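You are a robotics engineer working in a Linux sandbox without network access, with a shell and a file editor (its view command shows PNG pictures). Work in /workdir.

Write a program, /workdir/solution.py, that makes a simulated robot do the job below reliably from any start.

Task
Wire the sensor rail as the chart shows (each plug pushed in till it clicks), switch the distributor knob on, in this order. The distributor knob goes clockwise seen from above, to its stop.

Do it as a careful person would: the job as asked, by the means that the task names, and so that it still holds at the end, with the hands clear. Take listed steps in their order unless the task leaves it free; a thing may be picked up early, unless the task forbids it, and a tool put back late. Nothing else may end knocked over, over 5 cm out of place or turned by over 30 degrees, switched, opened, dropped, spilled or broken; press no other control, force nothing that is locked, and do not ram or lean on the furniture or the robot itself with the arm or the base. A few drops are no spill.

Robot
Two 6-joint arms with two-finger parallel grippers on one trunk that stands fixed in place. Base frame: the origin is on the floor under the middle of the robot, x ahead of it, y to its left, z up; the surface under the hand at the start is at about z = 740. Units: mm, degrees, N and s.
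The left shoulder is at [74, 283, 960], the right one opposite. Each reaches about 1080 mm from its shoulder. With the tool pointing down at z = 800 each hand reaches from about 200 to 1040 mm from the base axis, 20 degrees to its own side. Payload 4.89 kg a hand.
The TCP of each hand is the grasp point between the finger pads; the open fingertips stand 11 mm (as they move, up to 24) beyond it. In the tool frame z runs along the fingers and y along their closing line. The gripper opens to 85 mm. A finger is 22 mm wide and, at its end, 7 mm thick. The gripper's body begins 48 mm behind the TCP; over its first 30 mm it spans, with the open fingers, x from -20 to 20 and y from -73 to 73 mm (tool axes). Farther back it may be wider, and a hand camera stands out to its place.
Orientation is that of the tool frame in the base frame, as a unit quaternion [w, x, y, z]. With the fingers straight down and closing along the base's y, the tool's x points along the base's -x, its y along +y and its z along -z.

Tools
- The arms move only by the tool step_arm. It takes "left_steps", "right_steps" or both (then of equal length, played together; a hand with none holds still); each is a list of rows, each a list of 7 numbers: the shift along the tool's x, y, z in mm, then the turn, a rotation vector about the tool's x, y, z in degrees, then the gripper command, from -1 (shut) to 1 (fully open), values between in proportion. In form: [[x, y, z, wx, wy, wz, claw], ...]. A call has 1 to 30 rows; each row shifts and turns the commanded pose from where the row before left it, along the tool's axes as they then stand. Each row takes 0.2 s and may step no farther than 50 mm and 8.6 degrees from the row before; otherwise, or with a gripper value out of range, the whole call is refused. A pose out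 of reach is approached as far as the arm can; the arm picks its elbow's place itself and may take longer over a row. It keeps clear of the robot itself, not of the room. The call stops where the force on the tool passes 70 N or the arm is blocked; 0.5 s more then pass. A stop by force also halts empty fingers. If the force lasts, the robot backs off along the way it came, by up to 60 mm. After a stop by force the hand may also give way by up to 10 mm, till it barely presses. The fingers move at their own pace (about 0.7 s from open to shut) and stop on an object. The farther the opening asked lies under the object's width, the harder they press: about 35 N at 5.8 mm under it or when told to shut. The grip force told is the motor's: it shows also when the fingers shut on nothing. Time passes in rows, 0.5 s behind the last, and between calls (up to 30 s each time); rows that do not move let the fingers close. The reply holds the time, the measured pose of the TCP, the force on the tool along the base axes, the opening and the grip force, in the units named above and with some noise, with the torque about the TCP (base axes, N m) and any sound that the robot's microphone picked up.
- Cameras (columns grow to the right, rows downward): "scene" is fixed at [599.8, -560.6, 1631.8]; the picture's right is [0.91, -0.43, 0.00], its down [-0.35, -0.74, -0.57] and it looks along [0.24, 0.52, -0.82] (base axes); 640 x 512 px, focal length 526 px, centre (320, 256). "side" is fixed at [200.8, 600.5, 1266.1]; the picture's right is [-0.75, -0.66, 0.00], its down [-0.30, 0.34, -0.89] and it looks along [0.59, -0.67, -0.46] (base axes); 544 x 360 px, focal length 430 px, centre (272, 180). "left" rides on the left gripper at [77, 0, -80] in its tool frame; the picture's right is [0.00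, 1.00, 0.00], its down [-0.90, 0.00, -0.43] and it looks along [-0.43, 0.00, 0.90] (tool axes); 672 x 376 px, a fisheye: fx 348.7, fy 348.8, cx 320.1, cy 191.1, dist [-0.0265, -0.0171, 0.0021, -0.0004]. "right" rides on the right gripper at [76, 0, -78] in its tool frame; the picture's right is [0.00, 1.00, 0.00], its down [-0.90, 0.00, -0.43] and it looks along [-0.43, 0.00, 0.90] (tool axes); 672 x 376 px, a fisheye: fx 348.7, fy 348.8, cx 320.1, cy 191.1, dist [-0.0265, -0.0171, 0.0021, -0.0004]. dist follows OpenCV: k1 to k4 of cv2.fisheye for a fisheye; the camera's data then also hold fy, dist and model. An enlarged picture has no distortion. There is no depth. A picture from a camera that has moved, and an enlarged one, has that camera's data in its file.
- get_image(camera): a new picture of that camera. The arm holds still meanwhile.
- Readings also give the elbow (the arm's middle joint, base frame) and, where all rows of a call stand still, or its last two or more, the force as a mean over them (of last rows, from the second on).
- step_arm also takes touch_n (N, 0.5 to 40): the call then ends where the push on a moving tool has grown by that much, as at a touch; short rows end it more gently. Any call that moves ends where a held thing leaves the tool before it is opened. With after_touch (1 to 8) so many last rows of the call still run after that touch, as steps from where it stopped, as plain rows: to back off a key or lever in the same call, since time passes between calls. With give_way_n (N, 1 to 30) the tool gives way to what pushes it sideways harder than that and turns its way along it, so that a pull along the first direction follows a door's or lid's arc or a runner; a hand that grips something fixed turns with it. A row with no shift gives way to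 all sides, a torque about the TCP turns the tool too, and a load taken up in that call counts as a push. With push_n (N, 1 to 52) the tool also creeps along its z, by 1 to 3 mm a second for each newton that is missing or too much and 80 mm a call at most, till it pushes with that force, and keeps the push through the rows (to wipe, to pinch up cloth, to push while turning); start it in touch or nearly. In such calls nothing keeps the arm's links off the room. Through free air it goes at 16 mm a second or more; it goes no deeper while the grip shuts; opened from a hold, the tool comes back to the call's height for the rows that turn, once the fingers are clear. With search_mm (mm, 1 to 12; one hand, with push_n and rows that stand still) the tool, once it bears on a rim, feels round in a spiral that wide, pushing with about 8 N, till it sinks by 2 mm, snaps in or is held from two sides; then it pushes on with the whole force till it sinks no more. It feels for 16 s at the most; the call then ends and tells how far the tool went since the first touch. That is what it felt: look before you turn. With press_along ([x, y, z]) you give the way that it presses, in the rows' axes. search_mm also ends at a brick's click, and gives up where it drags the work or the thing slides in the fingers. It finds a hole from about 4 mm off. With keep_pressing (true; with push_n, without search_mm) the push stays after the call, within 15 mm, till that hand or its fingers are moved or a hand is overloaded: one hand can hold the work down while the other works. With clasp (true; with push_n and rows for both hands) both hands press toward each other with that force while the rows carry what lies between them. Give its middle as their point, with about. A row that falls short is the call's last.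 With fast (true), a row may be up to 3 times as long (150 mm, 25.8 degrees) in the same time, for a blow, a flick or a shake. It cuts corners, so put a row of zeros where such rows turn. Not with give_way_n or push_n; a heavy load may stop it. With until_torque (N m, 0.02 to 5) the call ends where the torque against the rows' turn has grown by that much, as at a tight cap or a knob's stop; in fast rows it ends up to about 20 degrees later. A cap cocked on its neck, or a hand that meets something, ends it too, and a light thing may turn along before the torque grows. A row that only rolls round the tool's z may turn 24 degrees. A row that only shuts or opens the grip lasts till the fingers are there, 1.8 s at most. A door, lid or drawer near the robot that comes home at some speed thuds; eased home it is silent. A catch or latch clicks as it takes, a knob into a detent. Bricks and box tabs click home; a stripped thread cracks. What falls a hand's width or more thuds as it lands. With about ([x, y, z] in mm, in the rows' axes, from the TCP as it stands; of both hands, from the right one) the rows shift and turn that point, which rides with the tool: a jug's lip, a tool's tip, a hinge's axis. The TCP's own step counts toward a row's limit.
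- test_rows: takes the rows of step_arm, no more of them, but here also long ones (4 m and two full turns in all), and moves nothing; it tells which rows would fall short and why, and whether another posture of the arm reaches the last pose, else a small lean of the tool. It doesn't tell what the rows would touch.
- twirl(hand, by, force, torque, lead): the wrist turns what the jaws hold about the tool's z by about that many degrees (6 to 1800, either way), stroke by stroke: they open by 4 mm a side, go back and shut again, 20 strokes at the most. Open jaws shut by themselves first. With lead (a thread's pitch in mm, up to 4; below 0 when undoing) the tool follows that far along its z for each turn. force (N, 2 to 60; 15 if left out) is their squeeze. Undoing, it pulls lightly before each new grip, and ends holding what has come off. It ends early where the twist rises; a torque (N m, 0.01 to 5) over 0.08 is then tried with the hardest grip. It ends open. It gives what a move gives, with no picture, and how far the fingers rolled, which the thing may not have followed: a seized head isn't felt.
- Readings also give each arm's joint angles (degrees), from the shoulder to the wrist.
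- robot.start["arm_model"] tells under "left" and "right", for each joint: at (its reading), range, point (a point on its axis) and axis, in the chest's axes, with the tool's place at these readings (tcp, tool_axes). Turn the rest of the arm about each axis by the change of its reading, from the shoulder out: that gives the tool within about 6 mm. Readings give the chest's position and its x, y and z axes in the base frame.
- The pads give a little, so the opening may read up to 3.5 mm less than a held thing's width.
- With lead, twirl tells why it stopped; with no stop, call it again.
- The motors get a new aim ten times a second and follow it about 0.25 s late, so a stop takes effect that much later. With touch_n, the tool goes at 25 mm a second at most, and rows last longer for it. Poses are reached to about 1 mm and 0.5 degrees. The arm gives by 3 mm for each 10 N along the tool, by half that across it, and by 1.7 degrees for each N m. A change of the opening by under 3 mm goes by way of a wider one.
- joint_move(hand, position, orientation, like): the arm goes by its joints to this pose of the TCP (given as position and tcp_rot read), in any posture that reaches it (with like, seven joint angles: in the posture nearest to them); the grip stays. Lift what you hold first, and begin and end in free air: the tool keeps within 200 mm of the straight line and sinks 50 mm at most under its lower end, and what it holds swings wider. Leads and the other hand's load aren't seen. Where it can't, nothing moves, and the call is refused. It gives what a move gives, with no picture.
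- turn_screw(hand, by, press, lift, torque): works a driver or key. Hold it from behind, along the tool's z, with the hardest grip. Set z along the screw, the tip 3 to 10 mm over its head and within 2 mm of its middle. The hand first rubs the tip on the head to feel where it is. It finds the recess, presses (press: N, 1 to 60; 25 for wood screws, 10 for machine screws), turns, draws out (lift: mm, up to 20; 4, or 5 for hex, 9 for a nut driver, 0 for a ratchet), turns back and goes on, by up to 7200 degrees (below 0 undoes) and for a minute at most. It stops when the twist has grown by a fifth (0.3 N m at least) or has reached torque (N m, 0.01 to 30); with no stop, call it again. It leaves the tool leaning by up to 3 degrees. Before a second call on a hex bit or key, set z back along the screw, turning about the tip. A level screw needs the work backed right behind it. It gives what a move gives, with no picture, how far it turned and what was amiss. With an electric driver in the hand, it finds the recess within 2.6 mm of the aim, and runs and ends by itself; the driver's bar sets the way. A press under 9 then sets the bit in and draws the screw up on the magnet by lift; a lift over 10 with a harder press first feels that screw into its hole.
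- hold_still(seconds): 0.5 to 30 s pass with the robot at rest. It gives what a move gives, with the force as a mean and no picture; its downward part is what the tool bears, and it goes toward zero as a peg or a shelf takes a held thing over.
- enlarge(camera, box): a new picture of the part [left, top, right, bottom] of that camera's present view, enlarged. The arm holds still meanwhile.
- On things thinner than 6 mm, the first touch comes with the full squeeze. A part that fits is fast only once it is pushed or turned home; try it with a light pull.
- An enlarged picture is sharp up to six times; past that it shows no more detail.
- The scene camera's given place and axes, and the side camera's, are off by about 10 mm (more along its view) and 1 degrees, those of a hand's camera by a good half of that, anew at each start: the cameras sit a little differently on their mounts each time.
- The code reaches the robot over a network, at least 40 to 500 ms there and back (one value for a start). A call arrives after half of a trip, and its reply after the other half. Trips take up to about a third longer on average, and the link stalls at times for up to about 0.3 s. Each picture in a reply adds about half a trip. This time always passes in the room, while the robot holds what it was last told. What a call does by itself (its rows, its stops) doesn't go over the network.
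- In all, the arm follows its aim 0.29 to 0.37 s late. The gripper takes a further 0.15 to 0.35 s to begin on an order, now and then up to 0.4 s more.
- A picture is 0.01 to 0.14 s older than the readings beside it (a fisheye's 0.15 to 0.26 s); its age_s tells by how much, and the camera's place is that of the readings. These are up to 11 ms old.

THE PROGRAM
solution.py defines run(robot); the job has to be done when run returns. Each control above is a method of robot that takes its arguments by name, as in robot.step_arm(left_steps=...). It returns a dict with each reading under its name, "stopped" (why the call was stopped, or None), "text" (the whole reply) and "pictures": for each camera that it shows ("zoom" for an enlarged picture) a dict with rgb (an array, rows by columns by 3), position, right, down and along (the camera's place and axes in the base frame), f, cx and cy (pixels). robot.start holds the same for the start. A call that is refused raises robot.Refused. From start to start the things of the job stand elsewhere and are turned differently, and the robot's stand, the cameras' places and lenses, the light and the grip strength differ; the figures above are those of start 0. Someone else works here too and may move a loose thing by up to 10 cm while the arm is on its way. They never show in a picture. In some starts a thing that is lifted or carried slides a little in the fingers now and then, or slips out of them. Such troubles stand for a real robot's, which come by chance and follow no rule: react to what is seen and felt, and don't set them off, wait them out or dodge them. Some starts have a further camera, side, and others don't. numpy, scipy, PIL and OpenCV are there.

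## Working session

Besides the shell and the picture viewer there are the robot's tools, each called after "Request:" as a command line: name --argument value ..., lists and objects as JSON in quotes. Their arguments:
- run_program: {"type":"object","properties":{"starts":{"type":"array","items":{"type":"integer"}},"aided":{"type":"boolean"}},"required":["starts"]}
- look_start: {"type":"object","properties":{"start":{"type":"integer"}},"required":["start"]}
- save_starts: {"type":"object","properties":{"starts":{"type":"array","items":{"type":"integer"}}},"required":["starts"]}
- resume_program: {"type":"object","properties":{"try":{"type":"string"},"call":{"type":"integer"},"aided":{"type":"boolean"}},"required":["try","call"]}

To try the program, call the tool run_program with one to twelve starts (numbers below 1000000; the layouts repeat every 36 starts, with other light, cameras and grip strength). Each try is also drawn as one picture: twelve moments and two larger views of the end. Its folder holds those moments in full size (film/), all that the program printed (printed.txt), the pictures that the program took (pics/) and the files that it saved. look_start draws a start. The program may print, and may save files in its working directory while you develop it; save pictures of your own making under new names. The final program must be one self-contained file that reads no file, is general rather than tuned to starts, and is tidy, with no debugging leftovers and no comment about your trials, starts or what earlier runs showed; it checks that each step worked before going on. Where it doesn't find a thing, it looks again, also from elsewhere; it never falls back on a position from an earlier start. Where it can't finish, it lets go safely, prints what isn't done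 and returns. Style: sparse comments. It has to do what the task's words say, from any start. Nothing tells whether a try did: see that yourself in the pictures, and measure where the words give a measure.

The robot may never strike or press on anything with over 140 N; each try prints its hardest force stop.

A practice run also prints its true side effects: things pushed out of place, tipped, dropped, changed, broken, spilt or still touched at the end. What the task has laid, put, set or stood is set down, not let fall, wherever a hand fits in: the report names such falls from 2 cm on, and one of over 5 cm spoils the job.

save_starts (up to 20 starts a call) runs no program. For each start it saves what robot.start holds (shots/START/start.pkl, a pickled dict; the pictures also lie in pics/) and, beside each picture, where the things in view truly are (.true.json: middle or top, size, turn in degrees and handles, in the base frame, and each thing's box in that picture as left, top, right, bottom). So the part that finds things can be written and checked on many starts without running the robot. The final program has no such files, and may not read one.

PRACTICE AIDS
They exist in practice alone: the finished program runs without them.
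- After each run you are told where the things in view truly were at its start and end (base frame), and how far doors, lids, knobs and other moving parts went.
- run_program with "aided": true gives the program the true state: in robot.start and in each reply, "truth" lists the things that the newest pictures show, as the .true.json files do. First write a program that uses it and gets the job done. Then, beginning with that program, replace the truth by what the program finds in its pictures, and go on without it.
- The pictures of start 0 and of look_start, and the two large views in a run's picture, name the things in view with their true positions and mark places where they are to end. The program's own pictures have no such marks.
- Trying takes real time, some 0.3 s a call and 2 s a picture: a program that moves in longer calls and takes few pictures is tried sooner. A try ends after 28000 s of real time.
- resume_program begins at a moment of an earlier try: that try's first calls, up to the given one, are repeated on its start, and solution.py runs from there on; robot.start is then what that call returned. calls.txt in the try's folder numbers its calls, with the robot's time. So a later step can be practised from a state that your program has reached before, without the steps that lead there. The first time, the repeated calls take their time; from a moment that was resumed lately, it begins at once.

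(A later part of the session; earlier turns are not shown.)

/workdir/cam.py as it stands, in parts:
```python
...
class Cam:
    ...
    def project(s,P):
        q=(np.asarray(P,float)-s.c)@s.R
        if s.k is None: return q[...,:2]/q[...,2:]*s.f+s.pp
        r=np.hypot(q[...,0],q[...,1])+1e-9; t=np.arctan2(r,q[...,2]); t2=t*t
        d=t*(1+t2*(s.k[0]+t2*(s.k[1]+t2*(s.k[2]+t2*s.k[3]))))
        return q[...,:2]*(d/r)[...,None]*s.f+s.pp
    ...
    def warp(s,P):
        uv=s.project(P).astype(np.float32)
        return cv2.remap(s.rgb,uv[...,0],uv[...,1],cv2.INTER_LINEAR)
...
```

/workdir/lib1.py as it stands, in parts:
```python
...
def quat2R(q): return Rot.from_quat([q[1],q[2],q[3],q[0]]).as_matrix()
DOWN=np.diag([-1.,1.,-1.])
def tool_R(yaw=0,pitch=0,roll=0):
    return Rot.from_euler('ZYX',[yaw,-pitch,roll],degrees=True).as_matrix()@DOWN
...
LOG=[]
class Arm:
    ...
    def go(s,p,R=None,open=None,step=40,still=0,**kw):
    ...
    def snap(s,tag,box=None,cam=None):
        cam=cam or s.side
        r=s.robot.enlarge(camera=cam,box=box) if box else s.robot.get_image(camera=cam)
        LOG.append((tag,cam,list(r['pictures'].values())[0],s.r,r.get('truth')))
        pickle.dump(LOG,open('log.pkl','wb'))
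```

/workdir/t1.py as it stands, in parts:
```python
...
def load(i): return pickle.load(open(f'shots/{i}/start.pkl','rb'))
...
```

```bash
cd /workdir; grep stopped runs/005_start0/printed.txt | head -1| cut -c130-; grep -n heard runs/005_start0/printed.txt | cut -c1-200; cat > show.py <<'E'
import pickle,sys,cv2,numpy as np
def sheet(ims,cols,w=480,out='v/a.png',h=None):
    ims=[cv2.resize(i,(w,int(i.shape[0]*w/i.shape[1])),interpolation=cv2.INTER_AREA) for i in ims]
    rows=[]
    for k in range(0,len(ims),cols):
        r=ims[k:k+cols]; H=max(i.shape[0] for i in r)
        r=[np.vstack([i,np.zeros((H-i.shape[0],w,3),np.uint8)]) for i in r]+[np.zeros((H,w,3),np.uint8)]*(cols-len(r))
        rows.append(np.hstack(r))
    cv2.imwrite(out,np.vstack(rows))
def lab(im,t):
    im=np.ascontiguousarray(im[:,:,::-1]); cv2.putText(im,str(t),(5,22),0,.7,(0,0,255),2); return im
E
python3 -c "
from show import *
L=pickle.load(open('runs/005_start0/log.pkl','rb'))
sheet([lab(l[2]['rgb'],f'{i} {l[0]}') for i,l in enumerate(L) if i in (0,1,3,4,5,6,7,9,10,11,2,8,12,13,14,len(L)-1)],4)
"
```

```text
nd): the force on the tool changed by as much as was asked; the commanded pose now lies on the row's line, as far along as the tool got 10.6 ["stopped in row 18 (left hand): the force on the tool changed by as much as was asked; the commanded pose now lies on the row's line, as far along as the tool got"]
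39:left go [815.  180.2 804.6] -> [812.1 179.8 803.5] F [-8.8, 1.2, 2.3] T [0.01, 0.09, 0.02] open 13.6 34.6 None 55.1 ['heard: snap']
99:left go [819.4  55.1 803.8] -> [816.7  55.1 804.9] F [-9.4, -1.9, -0.3] T [-0.03, 0.18, -0.07] open 13.9 34.8 None 115.0 ['heard: snap']
```

View /workdir/v/a.png

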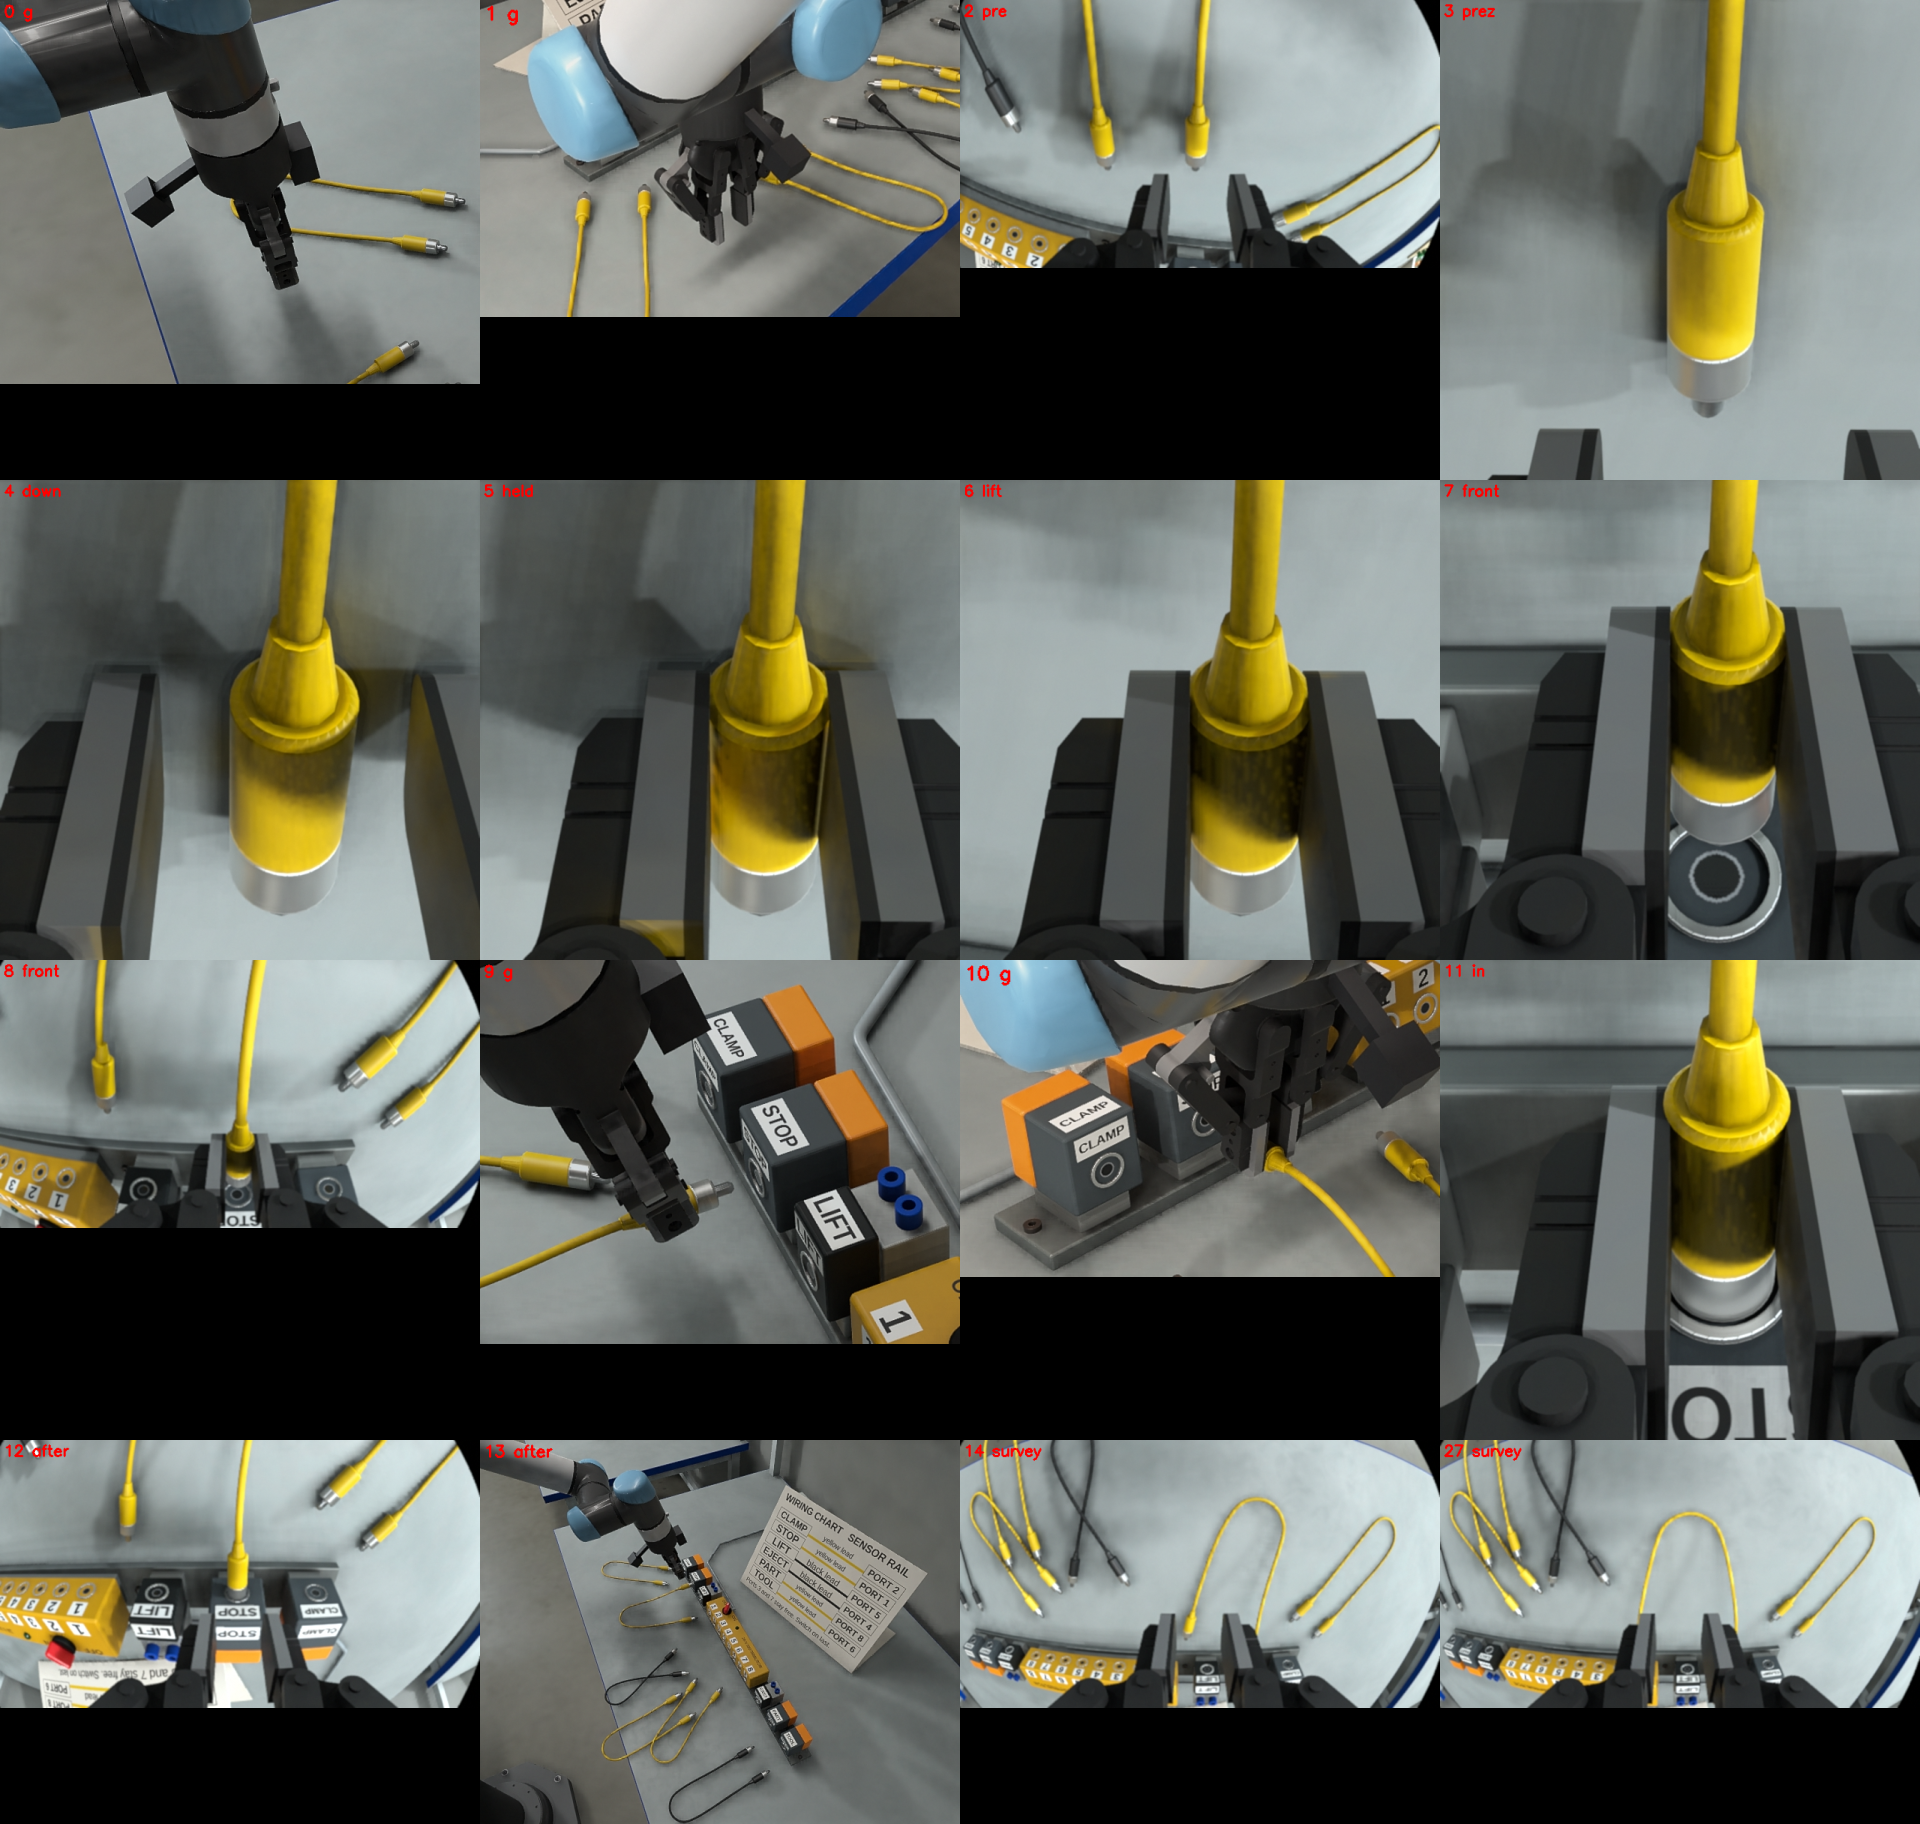

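```bash
cd /workdir; cat lib1.py cam.py > solution.py; cat >> solution.py <<'E'
O=np.array([840.1,-50.3,785.1]); RR=Rot.from_euler('z',-0.135,degrees=True).as_matrix()
def run(robot):
    R=Arm(robot,'right'); L=Arm(robot,'left')
    Arm.say=lambda s,t: (print('STOP',s.r['stopped']) if s.r['stopped'] else None)
    R.go([420,-480,1100],tool_R())
    st={}
    def look(tag):
        L.snap(tag,None,'scene'); T=LOG[-1][4]
        lead=[t for t in T if t['name']=='yellow lead'][st['i']]; k=T.index(lead); out=[]
        for t in T[k+1:k+3]:
            c=t['centre']; q=min(lead['corners'],key=lambda q:abs(np.hypot(q[0]-c[0],q[1]-c[1])-25))
            out.append((np.array(c),np.degrees(np.arctan2(c[1]-q[1],c[0]-q[0])).round()))
        print(tag,out,'F',L.r['left_ft_force'],L.r['left_opening']); return out
    def grasp(c,yaw):
        d=np.array([np.cos(np.radians(yaw)),np.sin(np.radians(yaw)),0]); G=np.array([*c[:2],747.])-5*d
        Rt=tool_R(yaw,15); p=G-Rt[:,2]*19.8
        L.go(p+[0,0,60],Rt,open=28); L.go(p+[0,0,12]); L.go(p,step=3,touch_n=5); L.go(L.p,open=0)
    def carry(c,yaw,z):
        d=np.array([np.cos(np.radians(yaw)),np.sin(np.radians(yaw)),0]); G=np.array([*c[:2],z])-5*d
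        Rt=tool_R(yaw,15); L.go(G-Rt[:,2]*19.8,Rt,step=15)
    def drop(c,yaw):
        carry(c,yaw,770); carry(c,yaw,748); L.go(L.p,open=28); L.go(L.p+[0,0,70])
    st['i']=2
    P=look('start'); A=max(P,key=lambda p:p[0][1])
    grasp(*A); carry(A[0],A[1],785); look('up38')
    carry([740,330],0,785); look('back')
    carry([740,430],0,785); look('left100')
    carry([740,480],0,785); look('left150')
    carry([740,400],0,785); look('right80')
    carry([740,320],0,785); look('right160')
    carry([740,320],0,850); look('up100')
    carry([740,320],0,950); look('up200')
    carry([740,320],0,785); look('down')
    carry([795,239.7],0,785); look('front')
    carry([826.5,239.7],0,785.3); print(L.r['text'][-200:],L.r['left_ft_force']); carry([823,239.7],0,785.3); L.go(L.p,open=22); L.go(L.p+[0,0,60]); P=look('in')
    for c,yaw in (([720,150],0),([740,60],0),([700,100],-40),([760,330],0),([700,340],30),([780,20],0)):
        B=min(P,key=lambda p:p[0][2]); grasp(*B); carry(B[0],B[1],800); carry(c,yaw,800); drop(c,yaw); P=look(f'put {c} {yaw}')
E
```

```text
(no output)
```

Request:
run_program --starts '[0]' --aided true

```text
start 0: the program ran to its end; ended at 147 s after 97 calls; force stops 1, the hardest at 70 N; side effects: none; picture: runs/006_start0/film.png
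truly, at the start (base frame, mm): yellow lead middle [594.0, 86.0, 743.0]; yellow plug middle [701.0, 141.0, 747.0], turned -74.0 degrees; yellow plug middle [718.0, 84.0, 747.0], turned 92.0 degrees; yellow lead middle [645.0, -193.0, 744.0]; yellow plug middle [720.0, -102.0, 747.0], turned 125.0 degrees; yellow plug middle [765.0, -150.0, 747.0], turned 120.0 degrees; black lead middle [594.0, -36.0, 745.0]; black plug middle [704.0, 6.0, 747.0], turned -64.0 degrees; black plug middle [704.0, -57.0, 748.0], turned 107.0 degrees; black lead middle [649.0, -347.0, 743.0]; black plug middle [763.0, -306.0, 747.0], turned 74.0 degrees; black plug middle [769.0, -368.0, 747.0], turned -67.0 degrees; yellow lead middle [691.0, 352.0, 743.0]; yellow plug middle [804.0, 307.0, 747.0], turned 32.0 degrees; yellow plug middle [767.0, 257.0, 747.0], turned -109.0 degrees; yellow lead middle [554.0, -163.0, 743.0]
truly, at the end (base frame, mm): yellow lead middle [594.0, 85.0, 743.0]; yellow plug middle [700.0, 139.0, 747.0], turned -73.0 degrees; yellow plug middle [717.0, 87.0, 747.0], turned 106.0 degrees; yellow lead middle [645.0, -193.0, 744.0]; yellow plug middle [720.0, -102.0, 747.0], turned 125.0 degrees; yellow plug middle [765.0, -150.0, 747.0], turned 120.0 degrees; black lead middle [594.0, -36.0, 745.0]; black plug middle [704.0, 6.0, 747.0], turned -64.0 degrees; black plug middle [704.0, -57.0, 748.0], turned 107.0 degrees; black lead middle [649.0, -347.0, 743.0]; black plug middle [763.0, -306.0, 747.0], turned 74.0 degrees; black plug middle [769.0, -368.0, 747.0], turned -67.0 degrees; yellow lead middle [703.0, 230.0, 745.0]; yellow plug middle [814.0, 246.0, 748.0], turned -103.0 degrees; yellow plug middle [814.0, 268.0, 747.0], turned 114.0 degrees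; yellow lead middle [554.0, -163.0, 743.0]
0004], [0.0, 1.0, 0.0], [-0.0004, 0.0, 1.0]]
heard: snap [-12.7, -1.7, 3.2]
in [(array([823., 240., 784.]), np.float64(0.0)), (array([807., 260., 747.]), np.float64(66.0))] F [-0.4, 0.4, 0.3] 22.2
STOP stopped in row 2 (left hand): the force on the tool passed its limit at 70 N (the readings are from after the stop); the commanded pose is now the measured one
STOP stopped in row 3 (left hand): the force on the tool changed by as much as was asked; the commanded pose now lies on the row's line, as far along as the tool got
put [720, 150] 0 [(array([816., 241., 773.]), np.float64(-3.0)), (array([816., 254., 747.]), np.float64(29.0))] F [-0.3, -0.1, 0.7] 28.0
STOP stopped in row 4 (left hand): the force on the tool changed by as much as was asked; the commanded pose now lies on the row's line, as far along as the tool got
STOP stopped in row 3 (left hand): the held thing left the tool; the commanded pose is now the measured one
put [740, 60] 0 [(array([813., 244., 748.]), np.float64(-5.0)), (array([815., 266., 747.]), np.float64(27.0))] F [0.0, 0.7, -0.6] 28.0
STOP stopped in row 3 (left hand): the force on the tool changed by as much as was asked; the commanded pose now lies on the row's line, as far along as the tool got
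put [700, 100] -40 [(array([814., 244., 748.]), np.float64(-5.0)), (array([815., 267., 747.]), np.float64(29.0))] F [0.1, 0.6, 0.3] 28.1
STOP stopped in row 3 (left hand): the force on the tool changed by as much as was asked; the commanded pose now lies on the row's line, as far along as the tool got
STOP stopped in row 3 (left hand): the held thing left the tool; the commanded pose is now the measured one
put [760, 330] 0 [(array([814., 244., 748.]), np.float64(-5.0)), (array([815., 267., 747.]), np.float64(29.0))] F [0.1, 0.0, 0.3] 27.6
STOP stopped in row 3 (left hand): the force on the tool changed by as much as was asked; the commanded pose now lies on the row's line, as far along as the tool got
STOP stopped in row 3 (left hand): the held thing left the tool; the commanded pose is now the measured one
put [700, 340] 30 [(array([815., 245., 748.]), np.float64(-5.0)), (array([815., 268., 747.]), np.float64(29.0))] F [0.2, -0.7, 0.2] 28.1
STOP stopped in row 3 (left hand): the force on the tool changed by as much as was asked; the commanded pose now lies on the row's line, as far along as the tool got
put [780, 20] 0 [(array([814., 246., 748.]), np.float64(-24.0)), (array([814., 268., 747.]), np.float64(29.0))] F [-0.5, 0.0, -0.8] 28.1
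```

```bash
cd /workdir; python3 -c "
from show import *
import glob
L=pickle.load(open(sorted(glob.glob('runs/*'))[-1]+'/log.pkl','rb'))
sheet([lab(cv2.resize(l[2]['rgb'][60:340,100:380],(400,400)),f'{l[0]}') for i,l in enumerate(L)],6,320)
"
```

```text
(no output)
```

View /workdir/v/a.png

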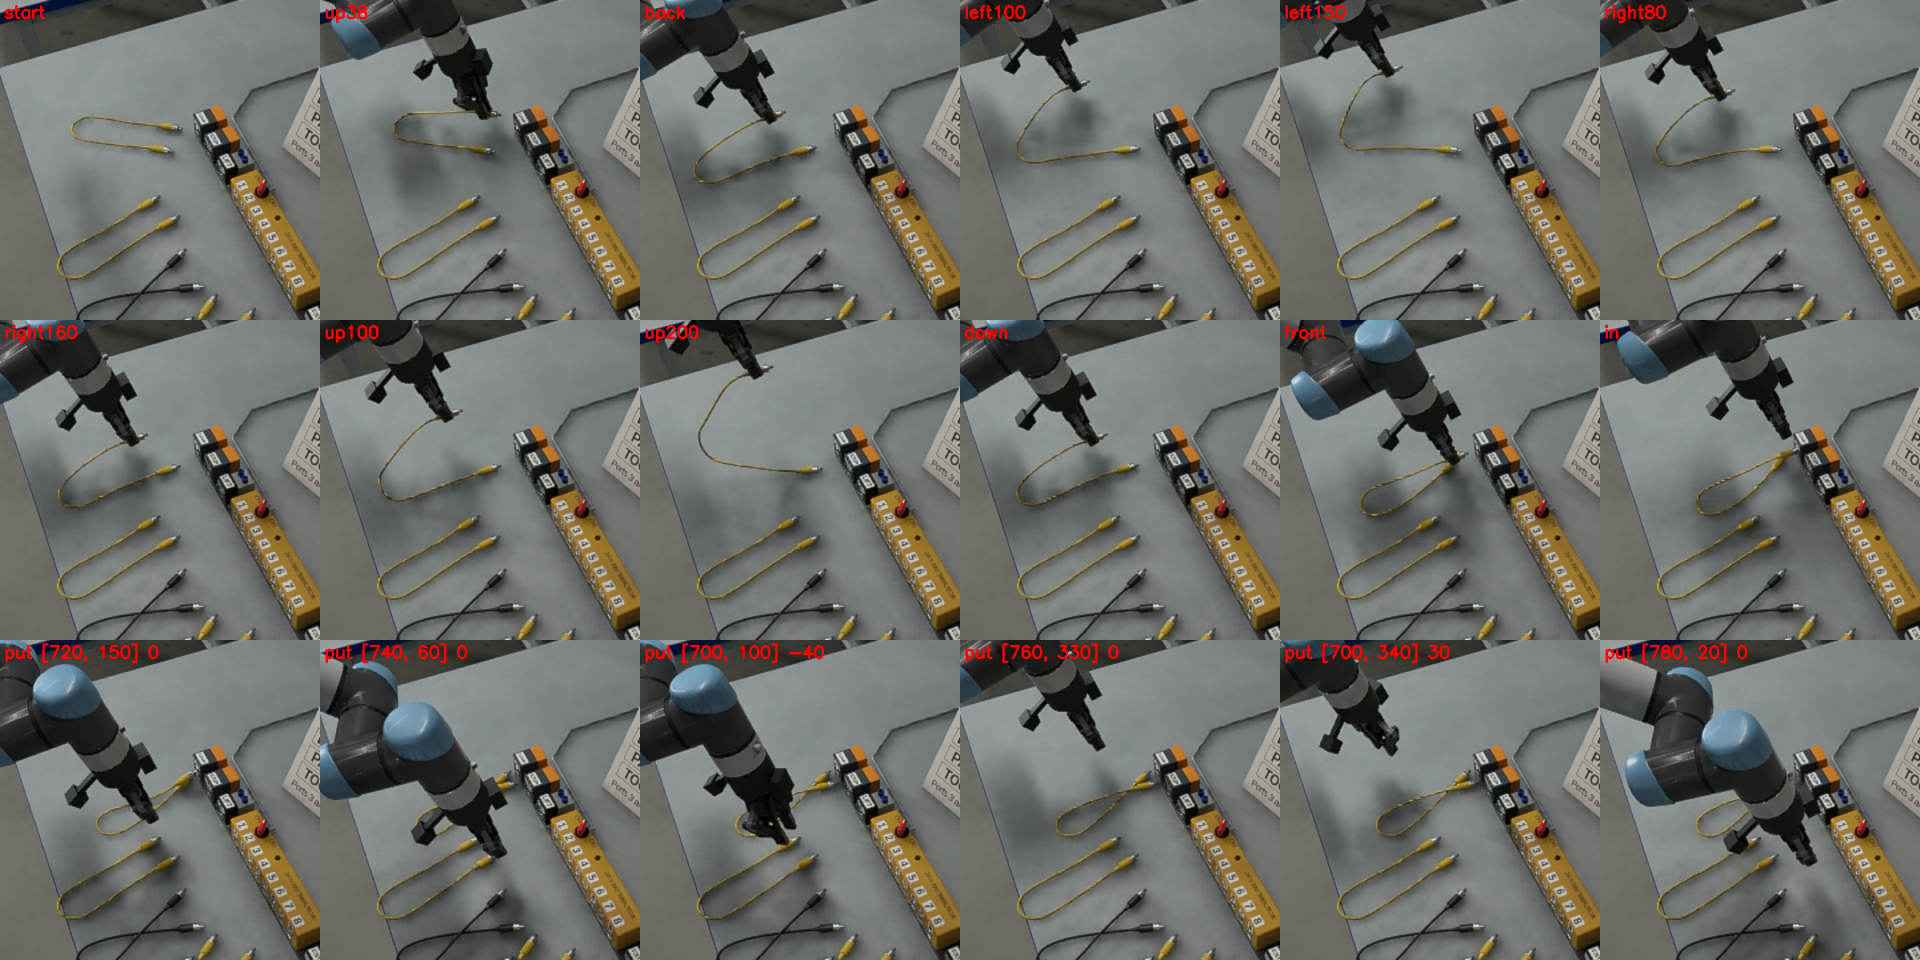

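```bash
cd /workdir; head -11 runs/006_start0/printed.txt | sed 's/array//g; s/np.float64//g' | cut -c1-150
```

```text
start [(([804., 307., 747.]), (-35.0)), (([767., 257., 747.]), (-37.0))] F [0.4, -0.6, -0.4] 85.2
up38 [(([805., 307., 784.]), (-35.0)), (([769., 254., 747.]), (-37.0))] F [-0.7, -0.6, -0.2] 13.6
back [(([740., 330., 785.]), (0.0)), (([771., 253., 747.]), (-5.0))] F [0.3, 0.7, 0.1] 13.6
left100 [(([741., 430., 784.]), (0.0)), (([777., 252., 747.]), (-17.0))] F [0.0, 0.8, 0.0] 13.6
left150 [(([740., 480., 784.]), (0.0)), (([780., 250., 747.]), (-30.0))] F [0.4, 0.1, 0.9] 13.6
right80 [(([741., 401., 784.]), (0.0)), (([781., 251., 747.]), (-23.0))] F [0.1, 0.7, 0.8] 13.6
right160 [(([742., 321., 784.]), (0.0)), (([779., 250., 747.]), (-2.0))] F [-0.1, -1.5, -0.2] 13.6
up100 [(([741., 321., 849.]), (0.0)), (([780., 250., 747.]), (0.0))] F [-0.2, -0.2, -0.4] 13.6
up200 [(([740., 321., 949.]), (106.0)), (([781., 249., 747.]), (-19.0))] F [0.2, 0.5, -1.1] 13.6
down [(([741., 322., 785.]), (0.0)), (([776., 256., 747.]), (-5.0))] F [-0.1, 0.3, 0.6] 13.6
front [(([796., 240., 785.]), (0.0)), (([783., 257., 747.]), (55.0))] F [-0.4, -0.4, -0.2] 13.6
```

```bash
cd /workdir; cat lib1.py cam.py > solution.py; cat >> solution.py <<'E'
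O=np.array([840.1,-50.3,785.1]); RR=Rot.from_euler('z',-0.135,degrees=True).as_matrix()
def run(robot):
    R=Arm(robot,'right'); L=Arm(robot,'left')
    R.go([420,-480,1100],tool_R())
    C=Cam(robot.start['pictures']['scene'])
    def zoom_at(P,half):
        u,v=C.project(P); return [int(u-half),int(v-half),int(u+half),int(v+half)]
    p=np.array([620,250,1000.]); d=p+[0,0,50]-C.c; d/=np.linalg.norm(d)
    x=d; z=np.array([0,0,-1.]); z=z-x*(z@x); z/=np.linalg.norm(z); Rt=np.array([x,np.cross(z,x),z]).T
    Rt=Rt@np.diag([-1,-1,1.])
    for op in (22,30):
        L.go(p,Rt,open=op,still=3); L.snap('g',zoom_at(L.mp-L.mR[:,2]*55,60),'scene')
    Rt=Rt@Rot.from_euler('z',90,degrees=True).as_matrix()
    L.go(p,Rt,still=3); L.snap('g',zoom_at(L.mp-L.mR[:,2]*55,70),'scene')
    K=O+RR@[35,75,39]
    def pose(yaw,h=0):
        Rt=Rot.from_euler('Z',-26,degrees=True).as_matrix()@Rot.from_euler('Y',-12,degrees=True).as_matrix()@Rot.from_euler('Z',26+yaw,degrees=True).as_matrix()@DOWN
        return K+[0,0,h+2]-Rt[:,2]*24,Rt
    L.go([720,100,950],tool_R(0,0))
    L.go(*pose(0,80),open=26,still=2); L.snap('knob',[220,60,420,260])
    L.go(*pose(45,50),still=2); L.snap('knob',[220,80,420,280])
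    L.go(*pose(45,0),step=5,touch_n=6,still=2); L.snap('knob',[220,160,420,360])
    L.go(L.p,open=12);L.go(L.p,open=7); L.snap('knob',[220,160,420,360])
    for yaw in range(39,-70,-6):
        r=L.go(*pose(yaw),still=2); print(yaw)
        if r['stopped'] or abs(r['left_wrist_torque'][2])>1.0: break
    L.snap('knob',[220,160,420,360])
    L.go(*pose(yaw+8),still=2); L.go(L.p,open=26); L.go(*pose(yaw+8,50)); L.go(*pose(0,80),still=2); L.snap('knob',[220,60,420,260])
E
```

```text
(no output)
```

Request:
run_program --starts '[0]'

```text
start 0: the program ran to its end; ended at 67 s after 41 calls; force stops 0; side effects: none; picture: runs/007_start0/film.png
truly, at the start (base frame, mm): yellow lead middle [594.0, 86.0, 743.0]; yellow plug middle [701.0, 141.0, 747.0], turned -74.0 degrees; yellow plug middle [718.0, 84.0, 747.0], turned 92.0 degrees; yellow lead middle [645.0, -193.0, 744.0]; yellow plug middle [720.0, -102.0, 747.0], turned 125.0 degrees; yellow plug middle [765.0, -150.0, 747.0], turned 120.0 degrees; black lead middle [594.0, -36.0, 745.0]; black plug middle [704.0, 6.0, 747.0], turned -64.0 degrees; black plug middle [704.0, -57.0, 748.0], turned 107.0 degrees; black lead middle [649.0, -347.0, 743.0]; black plug middle [763.0, -306.0, 747.0], turned 74.0 degrees; black plug middle [769.0, -368.0, 747.0], turned -67.0 degrees; yellow lead middle [691.0, 352.0, 743.0]; yellow plug middle [804.0, 307.0, 747.0], turned 32.0 degrees; yellow plug middle [767.0, 257.0, 747.0], turned -109.0 degrees; yellow lead middle [554.0, -163.0, 743.0]
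truly, at the end (base frame, mm): yellow lead middle [594.0, 86.0, 743.0]; yellow plug middle [701.0, 141.0, 747.0], turned -74.0 degrees; yellow plug middle [718.0, 84.0, 747.0], turned 92.0 degrees; yellow lead middle [645.0, -193.0, 744.0]; yellow plug middle [720.0, -102.0, 747.0], turned 125.0 degrees; yellow plug middle [765.0, -150.0, 747.0], turned 120.0 degrees; black lead middle [594.0, -36.0, 745.0]; black plug middle [704.0, 6.0, 747.0], turned -64.0 degrees; black plug middle [704.0, -57.0, 748.0], turned 107.0 degrees; black lead middle [649.0, -347.0, 743.0]; black plug middle [763.0, -306.0, 747.0], turned 74.0 degrees; black plug middle [769.0, -368.0, 747.0], turned -67.0 degrees; yellow lead middle [691.0, 352.0, 743.0]; yellow plug middle [804.0, 307.0, 747.0], turned 32.0 degrees; yellow plug middle [767.0, 257.0, 747.0], turned -109.0 degrees; yellow lead middle [554.0, -163.0, 743.0]
.04] open 10.7 19.3 None 33.1 []
33
left go [870.8  26.8 849.6] -> [872.8  26.7 851.7] F [9.9, -4.9, 2.8] T [0.01, -0.02, 0.01] open 10.7 19.4 None 34.6 []
27
left go [870.8  26.8 849.6] -> [872.8  26.6 851.8] F [7.1, -3.2, 4.0] T [0.02, 0.01, -0.02] open 10.3 18.1 None 36.0 []
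21
left go [870.8  26.8 849.6] -> [872.7  26.6 851.9] F [6.5, -3.3, 4.1] T [0.03, -0.04, 0.01] open 10.3 18.0 None 37.5 []
15
left go [870.8  26.8 849.6] -> [872.5  26.5 852. ] F [5.1, -3.0, 4.3] T [0.03, -0.1, 0.02] open 9.9 17.7 None 39.0 []
9
left go [870.8  26.8 849.6] -> [872.6  26.4 852.1] F [6.7, -3.7, 4.6] T [0.04, 0.03, 0.01] open 9.9 16.6 None 40.5 []
3
left go [870.8  26.8 849.6] -> [872.5  26.5 852.1] F [5.3, -5.1, 4.6] T [-0.02, -0.12, 0.05] open 9.7 16.2 None 42.0 []
-3
left go [870.8  26.8 849.6] -> [872.5  26.4 852.1] F [4.6, -5.1, 4.0] T [0.01, -0.06, 0.03] open 9.7 15.9 None 43.5 []
-9
left go [870.8  26.8 849.6] -> [872.4  26.5 852.1] F [5.4, -4.8, 3.5] T [0.02, -0.11, 0.01] open 9.3 14.4 None 45.0 []
-15
left go [870.8  26.8 849.6] -> [872.3  26.4 852.1] F [6.1, -4.6, 3.7] T [-0.02, -0.09, 0.03] open 8.8 13.9 None 46.5 ['heard: click']
-21
left go [870.8  26.8 849.6] -> [872.3  26.4 852. ] F [5.2, -5.0, 3.9] T [-0.16, -0.09, 0.0] open 8.8 13.7 None 48.0 []
-27
left go [870.8  26.8 849.6] -> [872.3  26.4 851.9] F [4.4, -4.7, 3.6] T [-0.28, -0.11, -0.02] open 9.2 14.2 None 49.5 []
-33
left go [870.8  26.8 849.6] -> [872.3  26.5 851.9] F [5.1, -4.3, 4.2] T [-0.28, -0.05, -0.03] open 9.2 15.0 None 51.0 []
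-39
left go [870.8  26.8 849.6] -> [872.3  26.6 851.7] F [5.0, -5.0, 4.2] T [-0.19, 0.07, 0.03] open 9.7 15.5 None 52.6 []
-45
left go [870.8  26.8 849.6] -> [872.   26.7 851.5] F [4.8, -4.4, 4.2] T [-0.19, 0.36, 0.46] open 11.0 21.6 None 54.1 []
-51
left go [870.8  26.8 849.6] -> [871.8  27.  851.4] F [0.6, -3.2, 3.6] T [-0.28, 0.46, 0.78] open 13.4 34.8 None 56.3 []
-57
left go [870.8  26.8 849.6] -> [871.4  27.6 851.6] F [-1.5, -1.1, 2.2] T [-0.66, -0.13, 1.17] open 16.1 34.8 None 57.8 []
-63
left go [870.8  26.8 849.6] -> [871.2  27.8 851.3] F [0.3, 0.0, 5.4] T [-0.04, 0.59, 0.55] open 12.6 27.1 None 60.3 []
left go [870.8  26.8 849.6] -> [871.2  27.7 851.2] F [0.1, 0.6, 1.0] T [0.0, -0.02, -0.02] open 26.5 0.1 None 62.3 []
left go [870.8  26.8 899.6] -> [872.   28.  899.3] F [0.1, -0.5, -0.3] T [0.03, -0.02, 0.0] open 26.5 0.1 None 63.6 []
left go [870.8  26.8 929.6] -> [871.3  27.5 929.7] F [-0.7, -0.9, -1.0] T [-0.01, -0.03, -0.01] open 26.5 0.0 None 66.3 []
```

```bash
cd /workdir; python3 -c "
from show import *
from cam import *
from lib1 import quat2R
import glob
L=pickle.load(open(sorted(glob.glob('runs/*'))[-1]+'/log.pkl','rb'))
ims=[]
for i,l in enumerate(L[:3]):
    c=Cam(l[2]); p=np.array(l[3]['left_position']); R=quat2R(l[3]['left_tcp_rot'])
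    Z,Y=np.meshgrid(np.arange(-150,50,1/3),np.arange(-110,110,1/3),indexing='ij')
    im=c.warp(p+Z[...,None]*R[:,2]+Y[...,None]*R[:,1 if i<2 else 0])
    im=(255*(im/255.)**.6).astype(np.uint8)[:,:,::-1].copy()
    for v in range(-140,50,20): cv2.line(im,(0,(v+150)*3),(660,(v+150)*3),(0,160,0)); cv2.putText(im,str(v),(0,(v+150)*3),0,.45,(0,0,255))
    for v in range(-100,110,20): cv2.line(im,((v+110)*3,0),((v+110)*3,600),(0,160,0)); cv2.putText(im,str(v),((v+110)*3,595),0,.45,(0,0,255))
    ims.append(im)
sheet(ims+[lab(l[2]['rgb'],l[0]) for l in (L[3],L[6],L[8])],3,600)
"
```

```text
(no output)
```

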